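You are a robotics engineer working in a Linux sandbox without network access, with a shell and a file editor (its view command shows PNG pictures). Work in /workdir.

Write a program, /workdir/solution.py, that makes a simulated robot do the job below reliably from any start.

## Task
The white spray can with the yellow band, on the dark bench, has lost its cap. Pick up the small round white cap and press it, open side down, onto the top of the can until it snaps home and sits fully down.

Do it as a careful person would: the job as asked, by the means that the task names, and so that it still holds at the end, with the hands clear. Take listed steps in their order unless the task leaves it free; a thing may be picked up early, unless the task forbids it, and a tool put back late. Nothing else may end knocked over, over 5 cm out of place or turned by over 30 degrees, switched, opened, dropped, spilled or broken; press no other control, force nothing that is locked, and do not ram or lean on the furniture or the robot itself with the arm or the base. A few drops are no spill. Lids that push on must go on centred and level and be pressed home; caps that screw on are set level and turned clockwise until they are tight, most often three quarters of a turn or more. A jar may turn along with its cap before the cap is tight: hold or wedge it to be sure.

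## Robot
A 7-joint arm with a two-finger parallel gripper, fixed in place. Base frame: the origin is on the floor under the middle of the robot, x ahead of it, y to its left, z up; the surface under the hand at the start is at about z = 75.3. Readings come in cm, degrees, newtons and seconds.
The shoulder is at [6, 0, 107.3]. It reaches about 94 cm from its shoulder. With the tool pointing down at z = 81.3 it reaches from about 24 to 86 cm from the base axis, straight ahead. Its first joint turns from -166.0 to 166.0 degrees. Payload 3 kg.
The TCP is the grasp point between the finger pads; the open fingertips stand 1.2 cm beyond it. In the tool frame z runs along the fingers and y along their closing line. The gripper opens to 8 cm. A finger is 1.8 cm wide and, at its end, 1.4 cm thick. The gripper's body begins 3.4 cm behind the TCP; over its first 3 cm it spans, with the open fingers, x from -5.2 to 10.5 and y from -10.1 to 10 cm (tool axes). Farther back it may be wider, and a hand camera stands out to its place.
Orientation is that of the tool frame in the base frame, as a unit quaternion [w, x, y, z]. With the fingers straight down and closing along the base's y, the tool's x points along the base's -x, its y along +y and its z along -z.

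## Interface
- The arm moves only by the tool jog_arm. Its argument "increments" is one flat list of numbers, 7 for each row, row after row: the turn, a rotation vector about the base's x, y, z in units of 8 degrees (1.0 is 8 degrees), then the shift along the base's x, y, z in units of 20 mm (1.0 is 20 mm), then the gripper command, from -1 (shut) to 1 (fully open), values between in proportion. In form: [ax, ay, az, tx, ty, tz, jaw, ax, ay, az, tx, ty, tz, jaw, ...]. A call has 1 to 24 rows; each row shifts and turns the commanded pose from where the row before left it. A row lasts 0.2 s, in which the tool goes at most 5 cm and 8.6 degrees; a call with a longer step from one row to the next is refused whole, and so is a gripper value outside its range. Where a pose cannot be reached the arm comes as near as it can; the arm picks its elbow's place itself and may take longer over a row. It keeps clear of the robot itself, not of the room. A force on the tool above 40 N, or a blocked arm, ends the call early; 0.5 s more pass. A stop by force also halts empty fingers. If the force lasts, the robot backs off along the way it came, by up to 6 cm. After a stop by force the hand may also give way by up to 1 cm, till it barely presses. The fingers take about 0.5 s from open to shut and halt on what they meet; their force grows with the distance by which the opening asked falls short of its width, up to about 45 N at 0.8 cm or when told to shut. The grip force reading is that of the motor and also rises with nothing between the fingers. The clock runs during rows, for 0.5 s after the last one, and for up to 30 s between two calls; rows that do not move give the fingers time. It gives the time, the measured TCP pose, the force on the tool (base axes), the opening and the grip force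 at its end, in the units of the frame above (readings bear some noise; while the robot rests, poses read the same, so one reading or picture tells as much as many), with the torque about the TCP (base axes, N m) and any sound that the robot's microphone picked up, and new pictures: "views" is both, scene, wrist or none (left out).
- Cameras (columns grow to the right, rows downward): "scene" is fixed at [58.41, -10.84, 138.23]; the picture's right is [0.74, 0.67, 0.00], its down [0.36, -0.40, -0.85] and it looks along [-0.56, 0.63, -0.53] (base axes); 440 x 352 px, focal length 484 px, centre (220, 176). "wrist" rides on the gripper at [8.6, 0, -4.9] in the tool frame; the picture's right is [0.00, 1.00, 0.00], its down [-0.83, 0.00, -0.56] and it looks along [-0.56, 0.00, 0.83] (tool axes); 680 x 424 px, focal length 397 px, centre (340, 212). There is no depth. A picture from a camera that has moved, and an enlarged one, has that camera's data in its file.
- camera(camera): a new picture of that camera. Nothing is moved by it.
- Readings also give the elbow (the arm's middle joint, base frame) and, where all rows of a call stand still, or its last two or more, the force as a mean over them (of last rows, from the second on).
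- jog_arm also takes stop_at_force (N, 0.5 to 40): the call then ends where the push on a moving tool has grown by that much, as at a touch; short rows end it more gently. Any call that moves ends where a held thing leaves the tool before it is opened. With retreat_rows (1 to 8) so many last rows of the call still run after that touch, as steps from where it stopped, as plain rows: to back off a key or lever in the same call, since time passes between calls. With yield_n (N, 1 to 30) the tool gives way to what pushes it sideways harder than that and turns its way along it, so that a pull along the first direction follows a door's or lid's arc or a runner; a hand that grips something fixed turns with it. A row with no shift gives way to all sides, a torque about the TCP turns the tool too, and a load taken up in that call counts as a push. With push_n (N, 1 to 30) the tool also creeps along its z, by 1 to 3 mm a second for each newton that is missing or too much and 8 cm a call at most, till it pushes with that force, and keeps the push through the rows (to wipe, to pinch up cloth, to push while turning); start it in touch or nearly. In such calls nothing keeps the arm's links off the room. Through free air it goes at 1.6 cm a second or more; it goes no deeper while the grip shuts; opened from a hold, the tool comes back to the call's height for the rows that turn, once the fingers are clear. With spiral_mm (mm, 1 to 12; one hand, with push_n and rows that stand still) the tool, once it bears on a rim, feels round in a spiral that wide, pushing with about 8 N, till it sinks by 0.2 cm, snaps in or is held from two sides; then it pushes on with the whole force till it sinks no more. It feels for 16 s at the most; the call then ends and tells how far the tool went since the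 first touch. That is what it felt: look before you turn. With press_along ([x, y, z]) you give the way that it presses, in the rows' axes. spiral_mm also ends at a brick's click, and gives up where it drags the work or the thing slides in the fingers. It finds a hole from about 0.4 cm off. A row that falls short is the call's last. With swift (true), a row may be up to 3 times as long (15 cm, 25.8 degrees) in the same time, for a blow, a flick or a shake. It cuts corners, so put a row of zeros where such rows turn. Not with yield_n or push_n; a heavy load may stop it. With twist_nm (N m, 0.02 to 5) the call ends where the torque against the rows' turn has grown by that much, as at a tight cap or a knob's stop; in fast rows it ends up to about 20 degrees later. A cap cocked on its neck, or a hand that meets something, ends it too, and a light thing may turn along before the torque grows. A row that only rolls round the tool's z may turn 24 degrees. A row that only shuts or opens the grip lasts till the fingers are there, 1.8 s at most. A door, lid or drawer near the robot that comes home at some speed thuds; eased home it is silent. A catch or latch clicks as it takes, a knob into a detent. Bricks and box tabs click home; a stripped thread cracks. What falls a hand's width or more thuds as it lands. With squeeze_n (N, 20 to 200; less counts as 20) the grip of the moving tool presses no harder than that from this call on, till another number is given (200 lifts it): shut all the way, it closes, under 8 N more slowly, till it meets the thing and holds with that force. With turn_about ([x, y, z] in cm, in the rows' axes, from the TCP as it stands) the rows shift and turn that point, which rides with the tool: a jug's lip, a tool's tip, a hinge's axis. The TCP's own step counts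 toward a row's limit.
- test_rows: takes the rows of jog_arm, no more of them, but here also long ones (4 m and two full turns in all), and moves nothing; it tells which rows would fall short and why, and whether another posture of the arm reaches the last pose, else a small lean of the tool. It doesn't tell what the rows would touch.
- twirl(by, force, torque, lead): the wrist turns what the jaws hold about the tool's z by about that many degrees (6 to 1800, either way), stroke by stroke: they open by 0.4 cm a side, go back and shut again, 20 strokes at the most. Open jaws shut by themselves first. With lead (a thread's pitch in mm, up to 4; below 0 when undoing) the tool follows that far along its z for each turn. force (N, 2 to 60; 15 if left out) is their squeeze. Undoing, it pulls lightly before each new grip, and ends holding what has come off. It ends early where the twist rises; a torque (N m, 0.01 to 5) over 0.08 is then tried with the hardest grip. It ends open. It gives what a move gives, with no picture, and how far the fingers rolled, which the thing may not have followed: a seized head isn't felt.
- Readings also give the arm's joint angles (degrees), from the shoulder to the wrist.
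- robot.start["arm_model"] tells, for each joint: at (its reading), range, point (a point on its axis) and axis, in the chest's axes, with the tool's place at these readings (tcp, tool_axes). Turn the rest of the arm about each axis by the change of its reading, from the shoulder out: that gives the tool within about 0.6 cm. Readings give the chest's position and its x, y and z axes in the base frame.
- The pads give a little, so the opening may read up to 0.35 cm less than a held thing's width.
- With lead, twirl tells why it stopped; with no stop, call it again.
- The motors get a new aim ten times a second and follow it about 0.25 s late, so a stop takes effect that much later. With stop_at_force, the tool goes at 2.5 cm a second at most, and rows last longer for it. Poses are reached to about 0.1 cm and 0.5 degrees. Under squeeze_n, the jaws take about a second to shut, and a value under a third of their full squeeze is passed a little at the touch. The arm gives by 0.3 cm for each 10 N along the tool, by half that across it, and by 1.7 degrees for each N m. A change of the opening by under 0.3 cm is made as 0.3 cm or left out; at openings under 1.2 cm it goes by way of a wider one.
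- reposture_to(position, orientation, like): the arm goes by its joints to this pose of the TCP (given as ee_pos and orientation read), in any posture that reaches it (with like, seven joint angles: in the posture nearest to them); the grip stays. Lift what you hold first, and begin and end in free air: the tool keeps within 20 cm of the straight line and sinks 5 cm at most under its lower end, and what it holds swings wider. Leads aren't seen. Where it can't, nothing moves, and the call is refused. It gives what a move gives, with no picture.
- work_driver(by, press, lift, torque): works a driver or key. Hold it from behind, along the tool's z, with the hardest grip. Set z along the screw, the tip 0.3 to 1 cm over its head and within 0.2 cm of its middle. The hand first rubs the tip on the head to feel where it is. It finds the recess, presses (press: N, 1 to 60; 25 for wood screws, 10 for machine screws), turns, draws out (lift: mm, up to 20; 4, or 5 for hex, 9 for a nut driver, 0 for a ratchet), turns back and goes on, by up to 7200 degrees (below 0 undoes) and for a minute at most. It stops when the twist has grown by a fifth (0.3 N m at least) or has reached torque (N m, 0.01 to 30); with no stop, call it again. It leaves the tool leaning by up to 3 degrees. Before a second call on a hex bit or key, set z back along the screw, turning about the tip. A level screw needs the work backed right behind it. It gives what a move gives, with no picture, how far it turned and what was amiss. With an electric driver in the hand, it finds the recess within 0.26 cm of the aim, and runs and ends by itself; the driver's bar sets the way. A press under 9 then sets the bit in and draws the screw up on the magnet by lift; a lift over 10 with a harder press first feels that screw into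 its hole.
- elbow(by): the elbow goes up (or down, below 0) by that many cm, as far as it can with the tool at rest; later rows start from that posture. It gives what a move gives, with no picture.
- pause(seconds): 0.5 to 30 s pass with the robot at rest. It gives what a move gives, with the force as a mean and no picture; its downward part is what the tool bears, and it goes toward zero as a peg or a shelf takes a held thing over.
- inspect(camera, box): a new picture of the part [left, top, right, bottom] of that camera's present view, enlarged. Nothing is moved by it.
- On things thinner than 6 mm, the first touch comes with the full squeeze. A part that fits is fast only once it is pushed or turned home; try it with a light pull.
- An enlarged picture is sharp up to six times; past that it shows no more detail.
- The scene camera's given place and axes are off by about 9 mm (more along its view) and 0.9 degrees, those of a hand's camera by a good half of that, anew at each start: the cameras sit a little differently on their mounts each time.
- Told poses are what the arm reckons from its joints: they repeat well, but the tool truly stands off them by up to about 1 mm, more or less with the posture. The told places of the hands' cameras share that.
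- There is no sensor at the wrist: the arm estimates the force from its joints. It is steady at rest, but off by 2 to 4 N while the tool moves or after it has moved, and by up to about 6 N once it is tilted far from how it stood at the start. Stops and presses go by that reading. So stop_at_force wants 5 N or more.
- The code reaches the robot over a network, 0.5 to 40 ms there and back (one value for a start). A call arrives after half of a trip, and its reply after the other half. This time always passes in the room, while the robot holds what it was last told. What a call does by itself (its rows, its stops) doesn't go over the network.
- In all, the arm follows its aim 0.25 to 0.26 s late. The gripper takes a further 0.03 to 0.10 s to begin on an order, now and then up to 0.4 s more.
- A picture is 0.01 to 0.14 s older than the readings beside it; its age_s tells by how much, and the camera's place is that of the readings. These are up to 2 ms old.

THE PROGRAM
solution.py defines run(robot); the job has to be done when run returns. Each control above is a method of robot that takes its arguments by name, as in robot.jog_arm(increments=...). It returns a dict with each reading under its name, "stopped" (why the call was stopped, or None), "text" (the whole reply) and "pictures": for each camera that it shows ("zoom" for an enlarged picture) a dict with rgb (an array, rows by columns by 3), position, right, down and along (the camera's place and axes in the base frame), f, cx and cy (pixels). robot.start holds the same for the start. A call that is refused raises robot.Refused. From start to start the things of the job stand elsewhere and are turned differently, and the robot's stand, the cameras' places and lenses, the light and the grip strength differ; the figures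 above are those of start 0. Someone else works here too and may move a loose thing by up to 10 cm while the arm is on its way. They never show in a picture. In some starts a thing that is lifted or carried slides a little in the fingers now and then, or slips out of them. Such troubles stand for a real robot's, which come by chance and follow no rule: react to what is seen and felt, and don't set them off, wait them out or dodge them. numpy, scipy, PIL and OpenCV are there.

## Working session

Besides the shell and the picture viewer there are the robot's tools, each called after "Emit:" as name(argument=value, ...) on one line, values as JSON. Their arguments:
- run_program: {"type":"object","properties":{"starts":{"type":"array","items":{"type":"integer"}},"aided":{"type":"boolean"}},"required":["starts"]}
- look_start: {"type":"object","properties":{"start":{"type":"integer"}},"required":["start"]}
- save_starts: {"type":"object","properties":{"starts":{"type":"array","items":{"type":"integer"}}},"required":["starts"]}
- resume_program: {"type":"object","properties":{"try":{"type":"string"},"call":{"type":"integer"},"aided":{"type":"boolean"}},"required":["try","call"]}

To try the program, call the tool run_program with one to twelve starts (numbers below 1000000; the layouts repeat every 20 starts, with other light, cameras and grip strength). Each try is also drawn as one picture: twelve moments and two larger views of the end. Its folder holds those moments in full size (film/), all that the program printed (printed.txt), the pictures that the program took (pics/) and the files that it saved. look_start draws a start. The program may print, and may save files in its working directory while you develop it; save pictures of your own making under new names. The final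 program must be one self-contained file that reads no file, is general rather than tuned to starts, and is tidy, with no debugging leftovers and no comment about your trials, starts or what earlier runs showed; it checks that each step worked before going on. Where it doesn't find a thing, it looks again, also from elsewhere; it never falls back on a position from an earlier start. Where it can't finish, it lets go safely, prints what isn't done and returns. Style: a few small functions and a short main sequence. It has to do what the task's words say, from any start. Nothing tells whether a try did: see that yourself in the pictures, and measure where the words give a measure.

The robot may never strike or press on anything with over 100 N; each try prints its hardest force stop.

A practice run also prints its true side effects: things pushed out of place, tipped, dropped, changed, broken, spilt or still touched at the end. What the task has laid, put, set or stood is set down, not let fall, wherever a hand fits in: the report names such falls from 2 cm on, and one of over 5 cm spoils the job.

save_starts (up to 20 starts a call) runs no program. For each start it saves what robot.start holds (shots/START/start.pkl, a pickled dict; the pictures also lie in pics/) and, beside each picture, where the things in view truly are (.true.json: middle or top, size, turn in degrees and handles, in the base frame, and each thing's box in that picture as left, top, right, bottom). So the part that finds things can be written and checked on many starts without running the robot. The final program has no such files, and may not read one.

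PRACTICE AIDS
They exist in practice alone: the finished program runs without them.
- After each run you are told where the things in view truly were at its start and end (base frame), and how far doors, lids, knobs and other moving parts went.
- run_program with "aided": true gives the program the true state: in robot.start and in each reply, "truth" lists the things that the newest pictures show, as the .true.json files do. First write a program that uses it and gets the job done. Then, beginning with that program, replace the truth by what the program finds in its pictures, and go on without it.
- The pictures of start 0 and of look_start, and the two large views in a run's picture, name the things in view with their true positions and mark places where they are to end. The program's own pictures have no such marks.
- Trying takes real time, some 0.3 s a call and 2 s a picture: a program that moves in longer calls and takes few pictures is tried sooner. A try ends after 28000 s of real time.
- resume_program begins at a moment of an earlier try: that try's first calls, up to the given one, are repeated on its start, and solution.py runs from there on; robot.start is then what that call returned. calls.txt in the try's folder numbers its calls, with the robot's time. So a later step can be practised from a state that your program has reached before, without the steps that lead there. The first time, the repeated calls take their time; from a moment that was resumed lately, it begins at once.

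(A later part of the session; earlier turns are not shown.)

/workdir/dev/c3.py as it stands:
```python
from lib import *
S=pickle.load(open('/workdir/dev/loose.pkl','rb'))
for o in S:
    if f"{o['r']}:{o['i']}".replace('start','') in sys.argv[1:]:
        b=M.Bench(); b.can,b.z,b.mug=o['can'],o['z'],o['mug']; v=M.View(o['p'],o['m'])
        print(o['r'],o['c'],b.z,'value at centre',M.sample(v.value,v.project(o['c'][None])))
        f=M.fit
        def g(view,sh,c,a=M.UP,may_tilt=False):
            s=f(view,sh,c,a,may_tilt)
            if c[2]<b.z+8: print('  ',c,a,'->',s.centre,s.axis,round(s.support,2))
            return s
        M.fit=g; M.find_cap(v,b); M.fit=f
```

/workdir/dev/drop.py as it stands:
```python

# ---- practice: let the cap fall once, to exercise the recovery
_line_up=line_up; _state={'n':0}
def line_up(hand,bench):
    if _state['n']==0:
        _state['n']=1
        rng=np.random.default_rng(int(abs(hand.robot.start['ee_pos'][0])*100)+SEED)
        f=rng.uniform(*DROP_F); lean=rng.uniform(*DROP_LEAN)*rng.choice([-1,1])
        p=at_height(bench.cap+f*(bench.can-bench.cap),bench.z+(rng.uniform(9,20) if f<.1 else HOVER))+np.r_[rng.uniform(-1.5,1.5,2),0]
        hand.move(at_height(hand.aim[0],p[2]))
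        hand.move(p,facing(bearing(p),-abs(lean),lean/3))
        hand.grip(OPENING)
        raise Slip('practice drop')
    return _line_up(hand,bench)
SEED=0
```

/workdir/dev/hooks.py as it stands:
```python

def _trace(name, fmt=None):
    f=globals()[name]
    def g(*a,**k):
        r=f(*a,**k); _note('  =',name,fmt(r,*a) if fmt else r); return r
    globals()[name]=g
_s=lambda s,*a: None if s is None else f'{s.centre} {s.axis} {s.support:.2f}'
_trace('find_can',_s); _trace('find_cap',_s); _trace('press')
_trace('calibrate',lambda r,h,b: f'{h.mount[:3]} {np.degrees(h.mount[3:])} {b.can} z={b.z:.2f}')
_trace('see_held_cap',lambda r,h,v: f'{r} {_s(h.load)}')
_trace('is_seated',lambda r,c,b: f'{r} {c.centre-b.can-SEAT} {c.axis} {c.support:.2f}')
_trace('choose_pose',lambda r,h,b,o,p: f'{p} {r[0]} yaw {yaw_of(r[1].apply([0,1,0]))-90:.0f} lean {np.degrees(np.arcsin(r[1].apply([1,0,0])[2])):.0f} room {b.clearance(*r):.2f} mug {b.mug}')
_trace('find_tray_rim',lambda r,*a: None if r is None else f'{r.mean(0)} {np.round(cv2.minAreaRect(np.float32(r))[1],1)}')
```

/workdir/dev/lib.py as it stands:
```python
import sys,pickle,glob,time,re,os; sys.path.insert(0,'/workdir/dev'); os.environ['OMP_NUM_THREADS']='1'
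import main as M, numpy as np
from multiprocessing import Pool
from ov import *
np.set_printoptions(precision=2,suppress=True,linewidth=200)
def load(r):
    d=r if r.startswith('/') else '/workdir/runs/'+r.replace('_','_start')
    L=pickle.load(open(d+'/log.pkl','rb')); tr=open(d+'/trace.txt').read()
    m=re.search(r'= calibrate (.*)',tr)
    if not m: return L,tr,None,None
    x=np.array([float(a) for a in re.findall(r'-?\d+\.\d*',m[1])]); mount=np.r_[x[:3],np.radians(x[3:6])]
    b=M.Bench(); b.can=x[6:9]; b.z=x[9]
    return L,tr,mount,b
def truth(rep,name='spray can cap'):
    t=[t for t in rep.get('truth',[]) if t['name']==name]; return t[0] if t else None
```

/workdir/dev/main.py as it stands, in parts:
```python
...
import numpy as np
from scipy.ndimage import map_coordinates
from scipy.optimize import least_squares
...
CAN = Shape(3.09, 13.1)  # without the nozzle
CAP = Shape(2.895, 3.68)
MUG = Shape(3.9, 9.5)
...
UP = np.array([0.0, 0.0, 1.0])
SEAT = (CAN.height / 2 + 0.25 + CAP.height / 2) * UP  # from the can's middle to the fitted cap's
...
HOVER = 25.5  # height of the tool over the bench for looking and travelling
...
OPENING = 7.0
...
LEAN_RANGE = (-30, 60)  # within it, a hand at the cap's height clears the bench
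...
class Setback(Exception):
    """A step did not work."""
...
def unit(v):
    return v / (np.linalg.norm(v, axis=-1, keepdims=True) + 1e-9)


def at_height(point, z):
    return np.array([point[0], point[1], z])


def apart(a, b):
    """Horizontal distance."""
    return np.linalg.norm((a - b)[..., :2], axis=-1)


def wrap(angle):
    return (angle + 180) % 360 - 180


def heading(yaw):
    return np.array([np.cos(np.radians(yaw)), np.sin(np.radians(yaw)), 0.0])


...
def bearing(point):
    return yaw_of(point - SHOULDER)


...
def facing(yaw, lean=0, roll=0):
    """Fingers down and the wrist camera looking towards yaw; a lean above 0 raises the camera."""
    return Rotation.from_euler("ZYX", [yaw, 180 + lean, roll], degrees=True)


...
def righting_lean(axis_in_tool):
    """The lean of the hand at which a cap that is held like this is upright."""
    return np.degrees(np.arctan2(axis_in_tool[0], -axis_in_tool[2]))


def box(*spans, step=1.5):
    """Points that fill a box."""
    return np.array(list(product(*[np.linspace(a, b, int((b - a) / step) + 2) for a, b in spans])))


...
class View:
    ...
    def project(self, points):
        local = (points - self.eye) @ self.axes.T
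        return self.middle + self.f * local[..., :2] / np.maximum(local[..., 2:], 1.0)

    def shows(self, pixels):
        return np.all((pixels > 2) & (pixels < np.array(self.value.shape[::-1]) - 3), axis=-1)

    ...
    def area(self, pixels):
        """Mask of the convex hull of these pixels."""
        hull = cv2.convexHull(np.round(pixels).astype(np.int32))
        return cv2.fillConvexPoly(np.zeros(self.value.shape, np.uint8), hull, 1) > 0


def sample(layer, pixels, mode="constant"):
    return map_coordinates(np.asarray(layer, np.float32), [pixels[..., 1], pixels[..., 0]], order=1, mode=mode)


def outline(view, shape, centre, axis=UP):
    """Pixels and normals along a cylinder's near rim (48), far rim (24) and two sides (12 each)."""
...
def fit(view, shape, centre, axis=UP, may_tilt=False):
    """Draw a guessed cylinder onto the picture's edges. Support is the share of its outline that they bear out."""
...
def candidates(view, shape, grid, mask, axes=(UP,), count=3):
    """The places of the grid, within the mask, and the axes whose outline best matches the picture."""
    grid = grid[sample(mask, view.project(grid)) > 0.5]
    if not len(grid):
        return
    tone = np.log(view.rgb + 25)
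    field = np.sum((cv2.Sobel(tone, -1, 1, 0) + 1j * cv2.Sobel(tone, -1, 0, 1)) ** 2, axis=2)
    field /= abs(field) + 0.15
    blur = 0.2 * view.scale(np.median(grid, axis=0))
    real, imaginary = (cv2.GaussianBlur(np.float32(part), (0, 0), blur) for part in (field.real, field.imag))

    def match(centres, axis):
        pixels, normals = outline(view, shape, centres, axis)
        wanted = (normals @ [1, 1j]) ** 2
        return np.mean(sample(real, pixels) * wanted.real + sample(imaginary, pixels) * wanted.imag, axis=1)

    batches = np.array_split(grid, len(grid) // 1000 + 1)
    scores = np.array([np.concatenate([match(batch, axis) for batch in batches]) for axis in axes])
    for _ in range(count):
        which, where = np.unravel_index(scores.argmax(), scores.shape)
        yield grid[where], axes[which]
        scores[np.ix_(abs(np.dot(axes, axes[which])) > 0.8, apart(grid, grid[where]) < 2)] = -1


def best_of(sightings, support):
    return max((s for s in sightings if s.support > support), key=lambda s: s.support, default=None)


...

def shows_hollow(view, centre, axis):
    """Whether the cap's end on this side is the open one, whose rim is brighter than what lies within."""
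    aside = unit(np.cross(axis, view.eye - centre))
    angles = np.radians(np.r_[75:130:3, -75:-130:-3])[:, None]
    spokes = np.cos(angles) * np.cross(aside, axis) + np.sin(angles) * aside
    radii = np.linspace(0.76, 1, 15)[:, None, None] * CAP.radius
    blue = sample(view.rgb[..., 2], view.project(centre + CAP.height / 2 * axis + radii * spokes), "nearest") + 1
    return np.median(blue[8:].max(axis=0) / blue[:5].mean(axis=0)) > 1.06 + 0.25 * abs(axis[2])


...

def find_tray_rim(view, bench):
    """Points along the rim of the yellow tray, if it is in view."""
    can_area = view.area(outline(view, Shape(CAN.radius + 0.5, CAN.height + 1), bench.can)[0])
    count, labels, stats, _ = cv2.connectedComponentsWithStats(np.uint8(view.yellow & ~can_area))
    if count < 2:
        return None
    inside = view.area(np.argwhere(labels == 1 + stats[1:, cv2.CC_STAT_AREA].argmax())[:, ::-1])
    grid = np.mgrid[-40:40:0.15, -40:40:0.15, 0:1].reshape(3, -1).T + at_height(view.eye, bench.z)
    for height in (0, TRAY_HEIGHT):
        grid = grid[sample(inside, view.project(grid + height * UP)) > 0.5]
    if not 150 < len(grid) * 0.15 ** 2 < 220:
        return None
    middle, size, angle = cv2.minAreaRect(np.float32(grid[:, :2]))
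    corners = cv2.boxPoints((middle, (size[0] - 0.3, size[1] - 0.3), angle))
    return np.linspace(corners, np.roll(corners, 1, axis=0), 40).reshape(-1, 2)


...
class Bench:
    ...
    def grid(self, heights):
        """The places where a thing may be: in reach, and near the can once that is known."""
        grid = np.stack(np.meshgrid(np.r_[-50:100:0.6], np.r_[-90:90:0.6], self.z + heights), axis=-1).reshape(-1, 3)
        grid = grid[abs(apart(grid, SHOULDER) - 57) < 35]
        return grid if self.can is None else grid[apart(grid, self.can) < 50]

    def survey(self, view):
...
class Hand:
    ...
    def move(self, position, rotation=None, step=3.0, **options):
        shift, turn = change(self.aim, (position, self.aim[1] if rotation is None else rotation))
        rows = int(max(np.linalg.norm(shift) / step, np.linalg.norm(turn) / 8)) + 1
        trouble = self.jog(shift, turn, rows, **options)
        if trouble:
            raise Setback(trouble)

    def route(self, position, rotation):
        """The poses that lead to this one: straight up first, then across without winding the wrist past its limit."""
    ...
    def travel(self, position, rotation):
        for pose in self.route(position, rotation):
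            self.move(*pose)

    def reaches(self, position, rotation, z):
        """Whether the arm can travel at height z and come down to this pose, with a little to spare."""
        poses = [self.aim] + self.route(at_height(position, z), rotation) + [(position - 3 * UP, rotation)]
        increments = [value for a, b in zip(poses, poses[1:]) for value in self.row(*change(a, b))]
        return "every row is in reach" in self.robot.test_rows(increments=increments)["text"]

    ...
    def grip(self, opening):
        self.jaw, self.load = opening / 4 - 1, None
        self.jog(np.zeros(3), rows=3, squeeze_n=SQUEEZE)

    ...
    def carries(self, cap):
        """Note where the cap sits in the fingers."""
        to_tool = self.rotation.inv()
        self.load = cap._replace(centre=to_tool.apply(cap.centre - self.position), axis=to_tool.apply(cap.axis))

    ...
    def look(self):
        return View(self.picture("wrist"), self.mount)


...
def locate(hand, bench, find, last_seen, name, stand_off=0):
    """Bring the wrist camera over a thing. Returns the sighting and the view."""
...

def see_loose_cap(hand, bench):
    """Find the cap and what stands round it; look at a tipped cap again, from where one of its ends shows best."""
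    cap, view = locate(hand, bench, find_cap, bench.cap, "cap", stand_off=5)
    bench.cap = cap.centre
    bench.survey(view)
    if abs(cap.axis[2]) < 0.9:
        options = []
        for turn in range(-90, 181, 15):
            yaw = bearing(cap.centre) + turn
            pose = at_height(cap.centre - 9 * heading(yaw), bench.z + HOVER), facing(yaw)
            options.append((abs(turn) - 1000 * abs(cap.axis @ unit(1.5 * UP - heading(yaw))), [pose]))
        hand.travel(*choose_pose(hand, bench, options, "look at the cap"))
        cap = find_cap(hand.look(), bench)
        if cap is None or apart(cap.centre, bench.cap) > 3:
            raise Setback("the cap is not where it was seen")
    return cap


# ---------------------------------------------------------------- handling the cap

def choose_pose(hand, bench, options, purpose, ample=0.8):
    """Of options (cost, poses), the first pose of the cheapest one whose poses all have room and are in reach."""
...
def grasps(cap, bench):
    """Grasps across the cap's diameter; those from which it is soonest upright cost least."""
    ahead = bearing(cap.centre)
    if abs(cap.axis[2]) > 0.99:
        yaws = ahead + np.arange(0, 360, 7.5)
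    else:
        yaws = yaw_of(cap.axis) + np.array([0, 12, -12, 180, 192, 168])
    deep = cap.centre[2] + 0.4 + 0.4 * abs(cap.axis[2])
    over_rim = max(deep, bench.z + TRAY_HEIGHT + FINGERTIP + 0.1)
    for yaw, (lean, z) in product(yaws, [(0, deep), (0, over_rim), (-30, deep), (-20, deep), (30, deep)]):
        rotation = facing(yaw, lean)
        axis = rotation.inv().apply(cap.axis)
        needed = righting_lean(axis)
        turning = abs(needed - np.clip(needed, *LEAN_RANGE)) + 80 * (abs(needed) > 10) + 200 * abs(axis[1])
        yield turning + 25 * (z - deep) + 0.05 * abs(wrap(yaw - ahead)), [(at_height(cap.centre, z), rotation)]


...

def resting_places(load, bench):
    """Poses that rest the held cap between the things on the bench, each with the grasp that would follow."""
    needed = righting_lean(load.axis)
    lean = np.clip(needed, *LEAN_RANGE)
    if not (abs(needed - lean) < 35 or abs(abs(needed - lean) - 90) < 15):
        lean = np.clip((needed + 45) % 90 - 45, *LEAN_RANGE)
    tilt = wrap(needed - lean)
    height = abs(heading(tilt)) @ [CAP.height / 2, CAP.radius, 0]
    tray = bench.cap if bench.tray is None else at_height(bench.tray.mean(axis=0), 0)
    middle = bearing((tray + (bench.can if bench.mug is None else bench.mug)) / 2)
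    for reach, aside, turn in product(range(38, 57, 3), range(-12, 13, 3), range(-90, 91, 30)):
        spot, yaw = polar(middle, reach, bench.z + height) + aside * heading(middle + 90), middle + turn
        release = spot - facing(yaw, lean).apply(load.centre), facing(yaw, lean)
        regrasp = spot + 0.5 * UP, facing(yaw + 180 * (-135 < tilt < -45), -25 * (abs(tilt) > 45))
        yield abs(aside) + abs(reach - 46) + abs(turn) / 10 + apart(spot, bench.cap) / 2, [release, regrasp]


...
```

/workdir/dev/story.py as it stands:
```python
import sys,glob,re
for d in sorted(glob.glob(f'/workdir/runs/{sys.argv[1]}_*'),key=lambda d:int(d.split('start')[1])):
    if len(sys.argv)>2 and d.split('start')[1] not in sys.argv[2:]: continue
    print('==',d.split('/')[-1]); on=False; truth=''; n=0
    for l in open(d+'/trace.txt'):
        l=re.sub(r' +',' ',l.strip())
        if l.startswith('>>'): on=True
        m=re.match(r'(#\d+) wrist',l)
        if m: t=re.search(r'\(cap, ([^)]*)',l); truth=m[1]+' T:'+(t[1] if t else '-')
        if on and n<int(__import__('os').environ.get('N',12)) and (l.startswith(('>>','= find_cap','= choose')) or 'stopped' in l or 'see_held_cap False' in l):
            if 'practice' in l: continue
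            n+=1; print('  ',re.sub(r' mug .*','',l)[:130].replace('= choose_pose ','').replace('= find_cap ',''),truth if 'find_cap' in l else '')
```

View /workdir/pics/a.png

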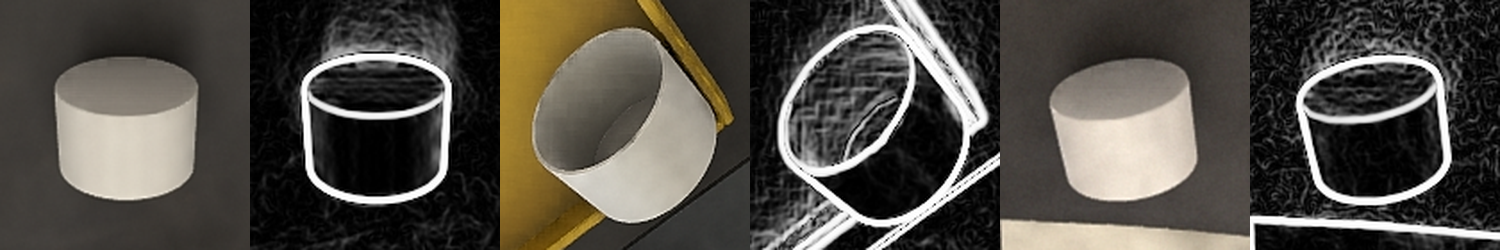

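```bash
cd /workdir/dev; python3 - <<'E'
s=open('main.py').read()
a=s.index('def shows_hollow'); b=s.index('def find_tray_rim')
s=s[:a]+'''def oriented(view, cap):
    """The cap with its axis towards its closed end. An open end has a rim that is brighter than what lies within."""
    axis = cap.axis * np.sign(cap.axis @ (view.eye - cap.centre))
    aside = unit(np.cross(axis, view.eye - cap.centre))
    angles = np.radians(np.r_[75:130:3, -75:-130:-3])[:, None]
    spokes = CAP.radius * (np.cos(angles) * np.cross(aside, axis) + np.sin(angles) * aside)
    points = cap.centre + CAP.height / 2 * axis + np.linspace(0.76, 1, 15)[:, None, None] * spokes
    blue = sample(view.rgb[..., 2], view.project(points), "nearest") + 1
    is_open = np.median(blue[8:].max(axis=0) / blue[:5].mean(axis=0)) > 1.07 + 0.25 * abs(axis[2])
    return cap._replace(axis=-axis if is_open else axis)


def cap_guesses(view, bench):
    """Likely centres and axes of the cap: upright on the bench, on top of the can, tipped over."""
    mask = cv2.dilate(np.uint8(view.pale), np.ones((51, 51))) > 0
    for shape, centre in (CAN, bench.can), (MUG, bench.mug):
        if centre is not None:
            mask &= ~view.area(outline(view, shape, centre)[0])
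    yield from candidates(view, CAP, bench.grid(2.1), mask)
    yield from ((bench.can + SEAT + shift, UP) for shift in box((-0.5, 0.5), (-0.5, 0.5), (0, 0.3)))
    tipped = [heading(a) for a in range(0, 180, 18)]
    tipped += [unit(heading(a) + rise * UP) for rise, step in ((0.6, 24), (1.7, 40)) for a in range(0, 360, step)]
    nearby = box((-1.5, 1.5), (-1.5, 1.5), (0, 0.2), step=0.25) * [1, 1, 4]
    for place, _ in candidates(view, CAP, bench.grid(3.1), mask, tipped[::3]):
        yield from candidates(view, CAP, place + nearby, mask, tipped + [UP], 2)


def find_cap(view, bench):
    found = []
    for centre, axis in cap_guesses(view, bench):
        cap = fit(view, CAP, centre, axis, may_tilt=True)
        if np.linalg.norm(cap.centre - centre) < 0.06 * np.linalg.norm(view.eye - centre):
            in_view = view.shows(outline(view, CAP, cap.centre, cap.axis)[0]).mean()
            found.append(cap._replace(support=cap.support * in_view))
        if best_of(found, 0.88):
            break
    cap = best_of(found, 0.7)
    return cap and oriented(view, cap)


'''+s[b:]
s=s.replace('''        scores[np.ix_(abs(np.dot(axes, axes[which])) > 0.8, apart(grid, grid[where]) < 2)] = -1''','''        scores[:, apart(grid, grid[where]) < 2] = -1''').replace("tipped + [UP], 2)","tipped + [UP], 1)")
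open('main.py','w').write(s)
E
python3 c2.py
```

```text
visible 87 found 83 time 1.0927920768354658
true support [0.71 0.82 0.86 0.88 0.88 0.91 0.92 0.93 0.93 0.93 0.93 0.93 0.94 0.94 0.95 0.95 0.95 0.95 0.96 0.96]
false support [0.71 0.71 0.72 0.74 0.75 0.79 0.93 0.96 0.97]
err [0.29 0.29 0.3  0.32 0.33 0.33 0.35 0.35 0.37 0.72 0.72 1.04]
019_start42 52 180 32 None; 019_start42 55 180 30 None; 019_start46 27 90 29 None; 019_start46 29 90 30 None; 
```

```bash
cd /workdir/dev; python3 c3.py 019_42:55 019_46:27
```

```text
019_start42 [20.1 36.2 77.8] 75.96 value at centre [118.31]
   [13.6  78.6  78.06] [0. 0. 1.] -> [13.73 77.33 78.69] [-0.01 -0.    1.  ] 0.54
   [ 5.8  77.4  78.06] [0. 0. 1.] -> [ 5.35 79.41 76.93] [-0.04  0.13  0.99] 0.43
   [34.6  63.6  78.06] [0. 0. 1.] -> [33.2  61.57 79.6 ] [0.15 0.09 0.98] 0.51
   [56.55 44.52 79.06] [-0.31  0.95  0.  ] -> [57.81 44.91 77.87] [-0.37  0.93  0.  ] 0.46
   [26.08 73.92 79.06] [-0.09 -0.85  0.51] -> [26.1  73.92 79.1 ] [-0.1  -0.86  0.5 ] 0.72
   [15.88 60.12 79.06] [-0.09 -0.85  0.51] -> [15.9  59.55 79.58] [-0.02 -0.83  0.56] 0.32
019_start46 [58.1 35.1 77.9] 74.54 value at centre [210.66]
   [58.   36.   76.64] [0. 0. 1.] -> [58.26 35.85 76.82] [-0.15 -0.17  0.97] 0.52
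   [57.4  31.2  76.64] [0. 0. 1.] -> [57.07 30.27 79.44] [-0.01  0.    1.  ] 0.35
   [76.6  42.6  76.64] [0. 0. 1.] -> [78.27 43.76 74.7 ] [-0.1  -0.07  0.99] 0.29
   [58.12 35.75 77.64] [-0.25 -0.44  0.86] -> [58.11 35.83 77.73] [-0.24 -0.43  0.87] 0.54
   [58.9  35.75 77.64] [-0.25 -0.44  0.86] -> [58.14 35.55 78.49] [-0.33 -0.39  0.86] 0.56
   [57.98 31.64 77.64] [-0.09  0.85  0.51] -> [58.29 32.07 76.12] [-0.07  0.86  0.51] 0.65
```

View /workdir/pics/a.png

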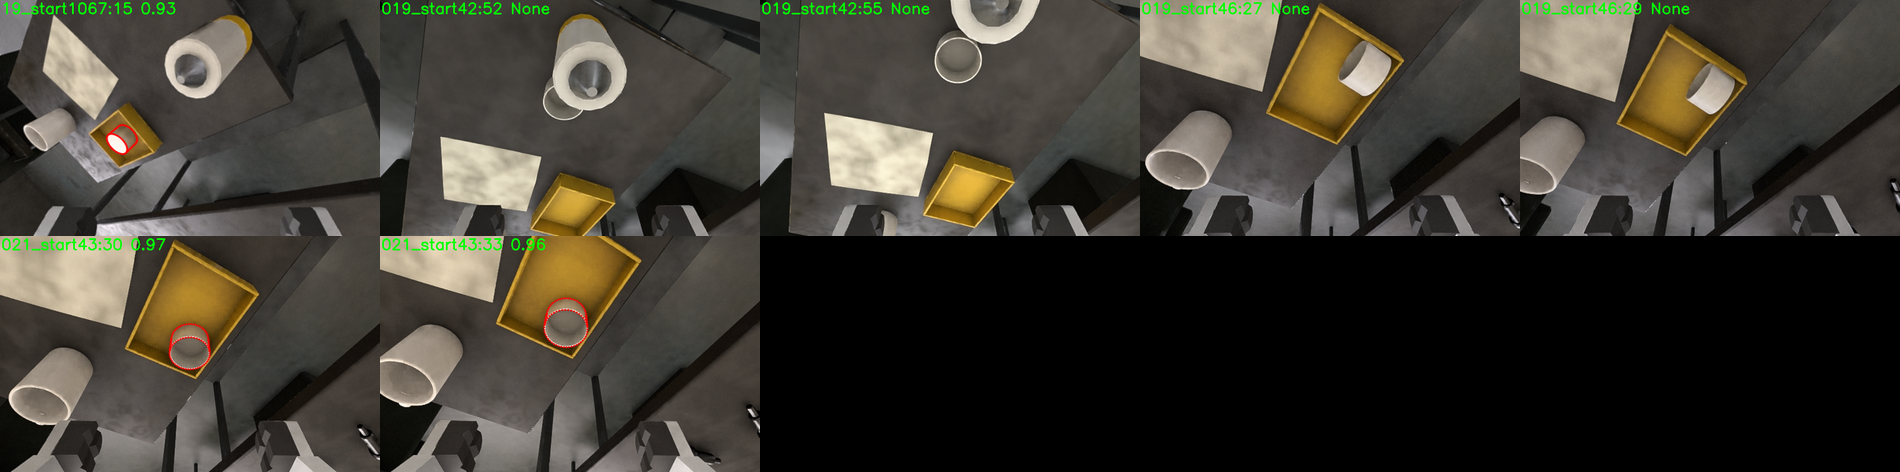

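```bash
cd /workdir/dev; python3 - <<'E'
s=open('main.py').read()
a=s.index('    tipped = [heading(a) for a in range(0, 180, 18)]'); b=s.index('def find_cap')
s=s[:a]+'''    lying = [heading(a) for a in range(0, 180, 10)]
    leaning, tilted = ([unit(heading(a) + rise * UP) for a in range(0, 360, 20)] for rise in (0.6, 1.7))
    nearby = box((-1.5, 1.5), (-1.5, 1.5), (0, 0.2), step=0.3) * [1, 1, 4]
    for place, _ in candidates(view, CAP, bench.grid(3.1), mask, lying[::3] + tilted[::4]):
        for axes in lying, leaning, tilted:
            yield from candidates(view, CAP, place + nearby, mask, axes, 1)


'''+s[b:]
open('main.py','w').write(s)
E
python3 c2.py
```

```text
visible 87 found 83 time 1.3200247412685744
true support [0.76 0.85 0.88 0.89 0.91 0.92 0.92 0.93 0.93 0.93 0.93 0.93 0.94 0.94 0.94 0.95 0.95 0.95 0.95 0.96]
false support [0.71 0.71 0.71 0.71 0.72 0.72 0.72 0.74 0.74 0.8  0.84 0.93 0.96 0.97]
err [0.27 0.27 0.28 0.29 0.29 0.3  0.33 0.33 0.35 0.37 0.69 1.04]
019_start42 52 180 32 0.84; 019_start42 55 180 30 0.74; 019_start43 197 90 31 None; 019_start45 43 90 28 None; 
```

```bash
cd /workdir/dev; python3 c3.py 019_43:197 019_45:43
```

```text
019_start43 [27.8 42.8 78.3] 75.3 value at centre [209.4]
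   [55.6 46.8 77.4] [0. 0. 1.] -> [56.93 47.34 76.46] [-0.12 -0.02  0.99] 0.41
   [28.  43.2 77.4] [0. 0. 1.] -> [27.5  42.01 78.98] [0.11 0.18 0.98] 0.4
   [46.6 66.  77.4] [0. 0. 1.] -> [44.95 63.51 79.64] [0.06 0.04 1.  ] 0.53
   [24.86 74.37 79.2 ] [1. 0. 0.] -> [24.87 70.93 80.5 ] [ 1.   -0.02  0.  ] 0.57
   [25.95 74.65 78.4 ] [-0.15 -0.84  0.51] -> [26.03 74.55 78.66] [-0.14 -0.87  0.47] 0.39
   [25.95 74.1  78.4 ] [-0.09 -0.5   0.86] -> [25.96 74.23 78.08] [-0.03 -0.55  0.83] 0.48
   [63.26 54.46 78.4 ] [-0.5   0.87  0.  ] -> [63.26 54.46 78.4 ] [-0.5   0.87  0.  ] 0.38
   [64.08 55.83 79.2 ] [-0.81 -0.29  0.51] -> [63.75 55.63 79.4 ] [-0.79 -0.39  0.48] 0.43
   [63.26 53.1  78.4 ] [-0.48 -0.17  0.86] -> [58.46 50.83 81.21] [-0.74 -0.36  0.57] 0.42
   [18.86 77.81 78.4 ] [1. 0. 0.] -> [18.8  82.04 76.56] [1.   0.04 0.01] 0.51
   [19.41 78.9  79.2 ] [0.81 0.29 0.51] -> [19.26 79.3  78.93] [0.85 0.27 0.46] 0.23
   [18.05 75.9  78.4 ] [-0.09 -0.5   0.86] -> [18.21 67.6  83.15] [-0.01  0.02  1.  ] 0.33
019_start45 [59.5 23.7 78.2] 74.83 value at centre [196.23]
   [57.4  21.   76.93] [0. 0. 1.] -> [57.58 20.95 76.72] [0.   0.03 1.  ] 0.46
   [60.4  23.4  76.93] [0. 0. 1.] -> [60.73 23.49 76.02] [-0.14 -0.07  0.99] 0.42
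   [64.   21.   76.93] [0. 0. 1.] -> [65.04 20.96 76.09] [-0.24  0.03  0.97] 0.49
   [64.19 16.34 78.73] [0. 1. 0.] -> [64.25 16.28 78.35] [-0.    1.   -0.03] 0.54
   [63.65 15.52 78.73] [-0.86  0.    0.51] -> [64.48 15.2  77.28] [-0.86  0.01  0.51] 0.28
   [65.28 15.79 78.73] [-0.51  0.    0.86] -> [66.61 15.66 76.52] [-0.51  0.01  0.86] 0.56
   [60.86 20.26 78.73] [0. 1. 0.] -> [60.43 19.99 79.67] [-0.    1.   -0.03] 0.55
   [60.59 21.9  78.73] [-0.66  0.55  0.51] -> [61.03 21.87 78.02] [-0.64  0.66  0.39] 0.38
   [61.14 21.35 78.73] [-0.51  0.    0.86] -> [61.08 21.42 79.08] [-0.56 -0.    0.83] 0.25
   [58.74 16.34 77.93] [0. 1. 0.] -> [59.3  16.22 76.12] [ 0.    1.   -0.02] 0.53
   [57.65 15.52 78.73] [-0.86  0.    0.51] -> [55.72 15.41 85.88] [-0.82  0.01  0.57] 0.26
   [57.37 15.52 77.93] [-0.51  0.    0.86] -> [56.78 15.51 79.72] [-0.51 -0.07  0.86] 0.21
```

View /workdir/pics/a.png

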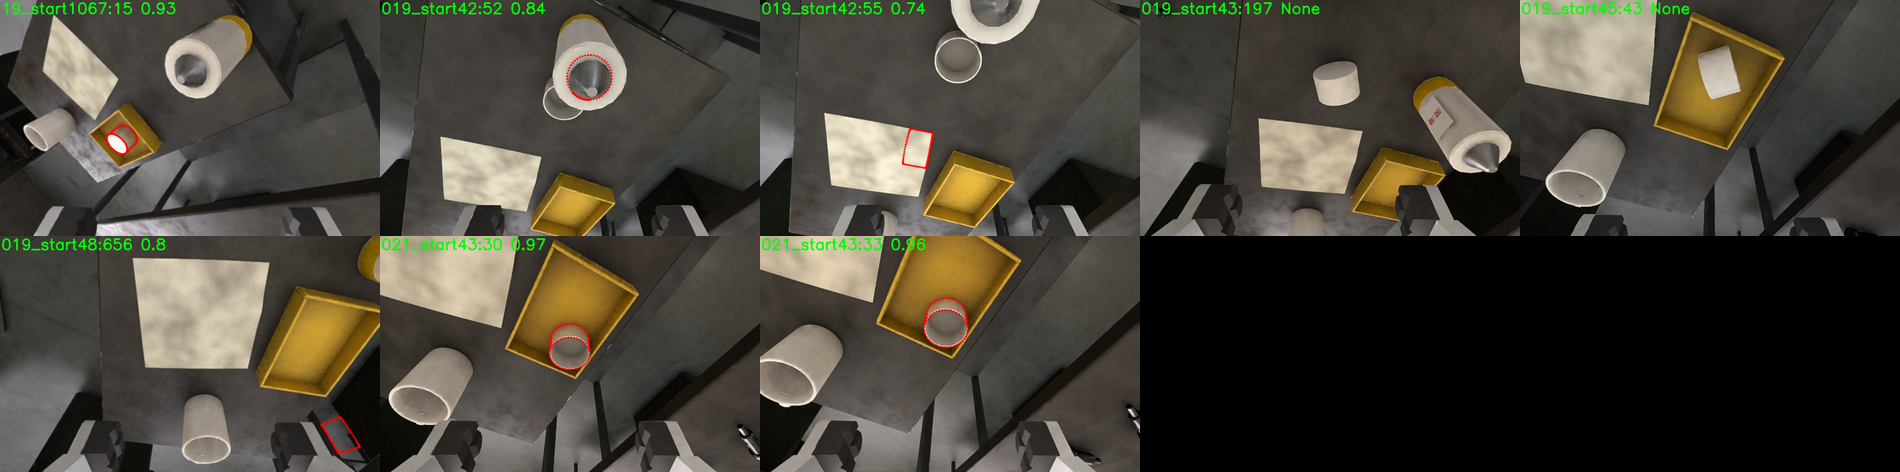

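```bash
cd /workdir/dev; python3 - <<'E'
s=open('main.py').read()
a=s.index('def cap_guesses'); b=s.index('def find_cap')
s=s[:a]+'''def cap_guesses(view, bench):
    """Likely centres and axes of the cap: standing on the bench, on top of the can, tipped over."""
    free = ~view.area(outline(view, CAN, bench.can)[0])
    if bench.mug is not None:
        free &= ~view.area(outline(view, MUG, bench.mug)[0])
    standing = list(candidates(view, CAP, bench.grid(2.1), free & maximum_filter(view.pale, 51)))
    yield from standing
    yield from ((bench.can + SEAT + shift, UP) for shift in box((-0.5, 0.5), (-0.5, 0.5), (0, 0.3)))
    lying = [heading(a) for a in range(0, 180, 10)]
    leaning, tilted = ([unit(heading(a) + rise * UP) for a in range(0, 360, 20)] for rise in (0.6, 1.7))
    nearby = box((-1.5, 1.5), (-1.5, 1.5), (0, 0.2), step=0.3) * [1, 1, 4]
    for place, _ in standing + list(candidates(view, CAP, bench.grid(3.1), free & view.pale, lying[::2])):
        for axes in lying, leaning, tilted:
            yield from candidates(view, CAP, at_height(place, bench.z + 3.1) + nearby, free, axes, 1)


'''+s[b:]
s=s.replace("from scipy.ndimage import map_coordinates","from scipy.ndimage import map_coordinates, maximum_filter")
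open('main.py','w').write(s)
E
python3 c2.py
```

```text
visible 87 found 85 time 1.8374317900062127
true support [0.85 0.88 0.89 0.89 0.91 0.92 0.93 0.93 0.93 0.93 0.93 0.94 0.94 0.94 0.95 0.95 0.95 0.95 0.95 0.95]
false support [0.71 0.71 0.72 0.72 0.72 0.74 0.74 0.76 0.79 0.84 0.93 0.96 0.97]
err [0.29 0.29 0.29 0.31 0.32 0.32 0.33 0.35 0.35 0.37 0.69 1.04]
019_start42 52 180 32 0.74; 019_start42 55 180 30 None; 
```

```bash
cd /workdir/dev; python3 - <<'E'
s=open('main.py').read()
s=s.replace("cap = best_of(found, 0.7)\n","cap = best_of(found, 0.75)\n")
a=s.index('def see_loose_cap'); b=s.index('# ---------------------------------------------------------------- handling')
s=s[:a]+s[b:]
a=s.index('    for yaw, (lean, z) in product(yaws'); b=s.index('def resting_places')
s=s[:a]+'''    ways = [(over_rim, 0, 0)] + [(deep, lean, 0) for lean in (0, -20, -30)] + [(deep, 0, r) for r in (12, -12, 25, -25)]
    for yaw, (z, lean, roll) in product(yaws, ways):
        rotation = facing(yaw, lean, roll)
        axis = rotation.inv().apply(cap.axis)
        needed = righting_lean(axis)
        turning = abs(needed - np.clip(needed, *LEAN_RANGE)) + 80 * (abs(needed) > 10) + 200 * abs(axis[1])
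        cost = turning + abs(roll) + 25 * (z - deep) + 0.05 * abs(wrap(yaw - ahead))
        yield cost, [(at_height(cap.centre, z), rotation)]


def approach(hand, bench, cap):
    """Bring the open fingers round the cap, once a near view bears out how it lies. Returns that sighting."""
    hand.grip(OPENING)
    for _ in range(3):
        position, rotation = choose_pose(hand, bench, grasps(cap, bench), "grasp the cap")
        hand.travel(at_height(position, bench.z + HOVER - 5), rotation)
        hand.move(position + 5 * UP, step=1, stop_at_force=10)
        view = hand.look()
        near = fit(view, CAP, cap.centre, cap.axis, may_tilt=True)
        if abs(near.axis @ unit(view.eye - near.centre)) > 0.4:
            near = oriented(view, near)
        if near.support > 0.55 and np.linalg.norm(near.centre - cap.centre) < 0.6 and near.axis @ cap.axis > 0.97:
            hand.move(at_height(near.centre, position[2]), step=0.25, stop_at_force=8)
            return near
        if near.support < 0.75:
            break
        cap = near
    raise Setback("the cap is not where it was seen")


def grasp(hand, bench):
    cap, view = locate(hand, bench, find_cap, bench.cap, "cap", stand_off=5)
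    bench.cap = cap.centre
    bench.survey(view)
    cap = approach(hand, bench, cap)
    hand.grip(0)
    closing = hand.rotation.apply([0, 1, 0])
    hand.carries(cap._replace(axis=unit(cap.axis - (cap.axis @ closing) * closing)))
    if not hand.holding:
        hand.grip(OPENING)
        raise Setback("the fingers missed the cap")


'''+s[b:]
s=s.replace('''        poses = [self.aim] + self.route(at_height(position, z), rotation) + [(position - 3 * UP, rotation)]
''','''        way_down = np.linspace(at_height(position, z), position, 4) - 3 * heading(bearing(position))
        poses = [self.aim] + self.route(at_height(position, z), rotation)
        poses += [(point, rotation) for point in (*way_down, position - 3 * UP)]
''')
open('main.py','w').write(s)
E
cd ..; (cat dev/main.py dev/wrap.py dev/hooks.py dev/drop.py; echo "DROP_F=(0,0.1);DROP_LEAN=(15,40)") > solution.py
```

```text
(no output)
```

Emit:
run_program(starts=[40,43,46,21,22,23], aided=true)

```text
start 40: the program ran to its end; ended at 373 s after 212 calls; force stops 0; side effects: spray can/cap tipped; picture: runs/022_start40/film.png
truly, at the start (base frame, cm): spray can middle [23.3, 34.7, 83.0], turned 58.0 degrees
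truly, at the end (base frame, cm): spray can middle [23.3, 34.7, 83.0], turned 58.0 degrees; spray can cap middle [35.4, 74.5, 78.6], turned -97.0 degrees; counting tray middle [26.1, 67.6, 77.1], turned 48.0 degrees; mug middle [49.1, 74.0, 80.1], turned 48.0 degrees; cotton rag middle [39.6, 55.7, 75.4], its own corners [[42.6, 43.4, 75.4], [51.9, 58.6, 75.4], [36.6, 67.7, 75.4], [27.5, 52.8, 75.4]], 100% lying open; piercing punch middle [16.3, 99.9, 87.2], turned 40.0 degrees
Setback: practice drop.
Setback: there is no room to grasp the cap.
Setback: there is no room to grasp the cap.
Setback: there is no room to grasp the cap.
Setback: there is no room to grasp the cap.
Setback: the cap is nowhere to be seen.
Setback: there is no room to grasp the cap.
Not done: the cap has not snapped home on the can.

start 43: the program ran to its end; ended at 170 s after 112 calls; force stops 0; side effects: none; picture: runs/022_start43/film.png
truly, at the start (base frame, cm): spray can middle [16.2, 53.1, 83.0], turned 42.0 degrees
truly, at the end (base frame, cm): spray can middle [16.1, 53.1, 83.0], turned 42.0 degrees; spray can cap middle [16.1, 53.1, 90.5], turned -52.0 degrees; counting tray middle [28.8, 69.3, 77.1], turned 43.0 degrees; piercing punch middle [-11.1, 72.3, 87.2], turned -161.0 degrees; cotton rag middle [41.0, 56.1, 75.4], its own corners [[42.8, 43.7, 75.4], [53.5, 57.9, 75.4], [39.2, 68.4, 75.4], [28.8, 54.4, 75.4]], 100% lying open; piercing punch middle [-4.5, 78.2, 87.2], turned 42.0 degrees; piercing punch middle [2.1, 84.6, 87.2], turned 2.0 degrees; piercing punch middle [-17.0, 65.9, 87.2], turned 38.0 degrees
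Setback: practice drop.
Done: the cap has snapped home and sits fully down on the can.

start 46: the program ran to its end; ended at 166 s after 114 calls; force stops 0; side effects: none; picture: runs/022_start46/film.png
truly, at the start (base frame, cm): spray can middle [38.7, 25.8, 82.3], turned 152.0 degrees; spray can cap middle [62.7, 32.8, 76.8], turned 0.0 degrees; piercing punch middle [35.5, 62.1, 86.5], turned 156.0 degrees; counting tray middle [62.7, 32.8, 76.3], turned 0.0 degrees; piercing punch middle [44.3, 61.9, 86.5], turned 0.0 degrees; piercing punch middle [26.8, 61.4, 86.5], turned -5.0 degrees; cotton rag middle [62.7, 14.8, 74.7], its own corners [[55.5, 4.4, 74.7], [73.0, 7.6, 74.7], [69.7, 25.1, 74.7], [52.5, 21.9, 74.7]], 100% lying open; piercing punch middle [53.5, 62.1, 86.5], turned -41.0 degrees
truly, at the end (base frame, cm): spray can middle [38.7, 25.8, 82.3], turned 152.0 degrees; spray can cap middle [38.7, 25.8, 89.7], turned 91.0 degrees; counting tray middle [62.6, 33.2, 76.3], turned 1.0 degrees; cotton rag middle [63.0, 14.9, 74.6], its own corners [[55.7, 4.7, 74.7], [73.2, 7.6, 74.7], [70.1, 25.1, 74.7], [52.8, 22.1, 74.7]], 100% lying open; piercing punch middle [35.5, 62.1, 86.5], turned 156.0 degrees; piercing punch middle [44.3, 61.9, 86.5], turned 0.0 degrees; piercing punch middle [26.8, 61.4, 86.5], turned -5.0 degrees; piercing punch middle [53.5, 62.1, 86.5], turned -41.0 degrees
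Setback: practice drop.
Done: the cap has snapped home and sits fully down on the can.

start 21: the program ran to its end; ended at 84 s after 61 calls; force stops 0; side effects: none; picture: runs/022_start21/film.png
truly, at the start (base frame, cm): spray can middle [6.1, 53.9, 83.1], turned -105.0 degrees; piercing punch middle [-20.4, 68.4, 87.3], turned -154.0 degrees; piercing punch middle [-25.6, 61.4, 87.3], turned 44.0 degrees; spray can cap middle [19.5, 70.0, 77.6], turned 50.0 degrees; piercing punch middle [-14.6, 75.0, 87.3], turned 49.0 degrees; counting tray middle [19.5, 70.0, 77.1], turned 50.0 degrees; cotton rag middle [33.2, 58.3, 75.4], its own corners [[36.5, 46.2, 75.4], [45.4, 61.5, 75.4], [30.0, 70.3, 75.4], [21.2, 55.2, 75.4]], 100% lying open; piercing punch middle [-8.7, 82.1, 87.3], turned 9.0 degrees
truly, at the end (base frame, cm): spray can middle [6.2, 53.9, 83.1], turned -105.0 degrees; spray can cap middle [6.2, 53.9, 90.5], turned 20.0 degrees; counting tray middle [19.5, 70.1, 77.1], turned 50.0 degrees; piercing punch middle [-20.4, 68.4, 87.3], turned -154.0 degrees; piercing punch middle [-14.6, 75.0, 87.3], turned 49.0 degrees; piercing punch middle [-8.7, 82.1, 87.3], turned 9.0 degrees; piercing punch middle [-25.6, 61.4, 87.3], turned 44.0 degrees; cotton rag middle [33.2, 58.3, 75.4], its own corners [[36.5, 46.2, 75.4], [45.4, 61.5, 75.4], [30.0, 70.3, 75.4], [21.2, 55.2, 75.4]], 100% lying open
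Setback: practice drop.
Done: the cap has snapped home and sits fully down on the can.

start 22: the program ran to its end; ended at 73 s after 56 calls; force stops 0; side effects: none; picture: runs/022_start22/film.png
truly, at the start (base frame, cm): spray can middle [19.6, 33.3, 82.1], turned -139.0 degrees; piercing punch middle [-11.7, 63.9, 86.3], turned -159.0 degrees; piercing punch middle [-5.3, 70.0, 86.3], turned 45.0 degrees; spray can cap middle [28.3, 62.5, 76.7], turned 45.0 degrees; piercing punch middle [1.0, 76.7, 86.3], turned 4.0 degrees; piercing punch middle [-17.3, 57.2, 86.3], turned 40.0 degrees; counting tray middle [28.3, 62.5, 76.1], turned 45.0 degrees; piercing punch middle [7.7, 82.4, 86.3], turned 5.0 degrees
truly, at the end (base frame, cm): spray can middle [19.6, 33.3, 82.1], turned -139.0 degrees; spray can cap middle [19.6, 33.3, 89.5], turned 40.0 degrees; cotton rag middle [41.1, 49.8, 74.5], its own corners [[43.4, 37.4, 74.5], [53.5, 52.1, 74.5], [38.7, 62.0, 74.5], [28.9, 47.6, 74.5]], 100% lying open; counting tray middle [28.3, 62.5, 76.1], turned 45.0 degrees; piercing punch middle [-11.7, 63.9, 86.3], turned -159.0 degrees
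Setback: practice drop.
Done: the cap has snapped home and sits fully down on the can.

start 23: the program ran to its end; ended at 143 s after 97 calls; force stops 0; side effects: none; picture: runs/022_start23/film.png
truly, at the start (base frame, cm): spray can middle [16.2, 53.1, 81.8], turned 42.0 degrees; piercing punch middle [-17.0, 65.9, 86.0], turned 38.0 degrees; piercing punch middle [-11.1, 72.3, 86.0], turned -161.0 degrees; piercing punch middle [-4.5, 78.2, 86.0], turned 42.0 degrees
truly, at the end (base frame, cm): spray can middle [16.2, 53.1, 81.8], turned 42.0 degrees; spray can cap middle [16.2, 53.1, 89.3], turned -167.0 degrees; counting tray middle [28.9, 69.2, 75.9], turned 43.0 degrees; cotton rag middle [41.0, 56.1, 74.2], its own corners [[42.9, 43.6, 74.2], [53.5, 57.9, 74.2], [39.2, 68.4, 74.2], [28.8, 54.4, 74.2]], 100% lying open; piercing punch middle [-4.5, 78.2, 86.0], turned 42.0 degrees; piercing punch middle [2.1, 84.6, 86.0], turned 2.0 degrees; piercing punch middle [9.0, 90.0, 86.0], turned 3.0 degrees; piercing punch middle [15.7, 96.4, 86.0], turned -156.0 degrees
Setback: practice drop.
Done: the cap has snapped home and sits fully down on the can.
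```

```bash
cd /workdir; sed -i "s/or 'stopped' in l or/or ('stopped' in l and 'jog [6]' not in l and 'left the' not in l) or/" dev/story.py; N=12 python3 dev/story.py 022
```

```text
== 022_start21
   [19.98 70.66 77.65] [0. 0.01 1. ] 1.00 #36 T:20.0, 70.7, 77.6, 0
   grasp the cap [19.98 70.66 78.45] yaw 86 lean -0 room 0.79 
   [ 6.2 53.86 90.56] [0. 0.01 1. ] 0.99 #61 T:6.2, 53.9, 90.5, 0
   >> Done: the cap has snapped home and sits fully down on the can. 
== 022_start22
   [26.44 63.63 76.76] [0. 0. 1.] 0.98 #30 T:26.5, 63.7, 76.7, 0
   grasp the cap [26.44 63.63 77.56] yaw -243 lean -0 room 0.84 
   [19.6 33.27 89.65] [-0. 0. 1.] 1.00 #56 T:19.6, 33.3, 89.5, 0
   >> Done: the cap has snapped home and sits fully down on the can. 
== 022_start23
   [31.31 74.53 77.85] [ 0.59 0.51 -0.62] 0.95 #31 T:31.3, 74.5, 77.9, 131
   [31.27 74.49 77.9 ] [ 0.59 0.51 -0.63] 0.97 #34 T:31.3, 74.5, 77.9, 131
   grasp the cap [31.27 74.49 78.89] yaw -139 lean -0 room 0.10 
   set the cap down [29.6 41.54 77.5 ] yaw 34 lean 41 room 3.47 
   [29.16 40.62 77.28] [-0.81 -0.58 -0.01] 0.99 #53 T:29.2, 40.7, 77.1, 90
   grasp the cap [29.16 40.62 77.68] yaw 35 lean -30 room 3.76 
   set the cap down [28.42 40.28 76.05] yaw 46 lean 60 room 3.74 
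   [27.9 39.64 76.02] [0.01 0.01 1. ] 0.99 #71 T:27.9, 39.7, 76.0, 0
   grasp the cap [27.9 39.64 76.82] yaw 61 lean -0 room 2.71 
   [16.15 53.06 89.29] [0. 0.01 1. ] 1.00 #97 T:16.2, 53.1, 89.3, 0
   >> Done: the cap has snapped home and sits fully down on the can. 
== 022_start40
   [34.95 73.83 78.6 ] [-0.54 -0.6 -0.59] 0.89 #30 T:35.4, 74.5, 78.6, 141
   None #33 T:35.4, 74.5, 78.6, 141
   [31.96 74.25 82.38] [0.35 0.44 0.83] 0.96 #33 T:35.4, 74.5, 78.6, 141
   [35.42 74.33 78.93] [-0.42 -0.48 -0.77] 0.99 #37 T:35.4, 74.5, 78.6, 141
   None #40 T:35.4, 74.5, 78.6, 141
   None #43 T:-
   [31.76 74.13 82.48] [0.36 0.44 0.82] 0.97 #43 T:-
   None #47 T:-
   None #47 T:-
   [35.41 74.08 78.89] [0.41 0.49 0.77] 0.97 #51 T:35.4, 74.5, 78.6, 141
   [35.42 74.37 78.88] [-0.42 -0.48 -0.77] 1.00 #54 T:35.4, 74.5, 78.6, 141
   >> Setback: there is no room to grasp the cap. 
== 022_start43
   [30.94 70.22 78.97] [-0.76 0.65 0.06] 0.84 #30 T:31.1, 70.5, 78.7, 90
   grasp the cap [30.94 70.22 79.39] yaw -221 lean -0 room 0.28 
   set the cap down [29.15 40.96 78.7 ] yaw 34 lean 1 room 3.10 
   [29.62 39.73 78.6 ] [0.84 0.55 0. ] 0.97 #48 T:29.8, 39.8, 78.3, 90
   grasp the cap [29.62 39.73 79. ] yaw -147 lean -30 room 4.48 
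   set the cap down [28.44 40.33 77.22] yaw 46 lean 60 room 3.58 
   [27.61 39.9 77.37] [0.01 0.01 1. ] 1.00 #68 T:27.7, 40.0, 77.2, 0
   grasp the cap [27.61 39.9 78.17] yaw 62 lean -0 room 3.76 
   [16.04 52.75 90.79] [0.01 0.07 1. ] 0.91 #112 T:16.1, 53.1, 90.5, 0
   >> Done: the cap has snapped home and sits fully down on the can. 
== 022_start46
   [67.15 31.36 76.99] [-0.04 -0.01 -1. ] 0.97 #30 T:67.2, 31.4, 76.8, 180
   [67.25 31.4 76.87] [-0.05 -0.01 -1. ] 0.93 #33 T:67.2, 31.4, 76.8, 180
   grasp the cap [67.25 31.4 79.36] yaw 5 lean -0 room 0.10 
   set the cap down [51.84 11.76 78.82] yaw 22 lean -3 room 3.80 
   [51.89 11.75 76.08] [ 0.02 0. -1. ] 0.99 #51 T:51.8, 11.7, 76.5, 178
   grasp the cap [51.89 11.75 76.88] yaw 7 lean -30 room 1.84 
   set the cap down [50.47 8.15 77.63] yaw -8 lean 60 room 3.84 
   [49.71 6.84 77.85] [-0.99 0.14 -0.01] 0.99 #71 T:49.9, 6.8, 77.5, 90
   grasp the cap [49.71 6.84 78.25] yaw -8 lean -30 room 4.31 
   set the cap down [46.9 10.03 76.38] yaw 22 lean 60 room 3.05 
   [46.24 9.77 76.52] [ 0.01 -0. 1. ] 1.00 #89 T:46.3, 9.8, 76.4, 0
   grasp the cap [46.24 9.77 77.32] yaw 14 lean -0 room 3.29 
```

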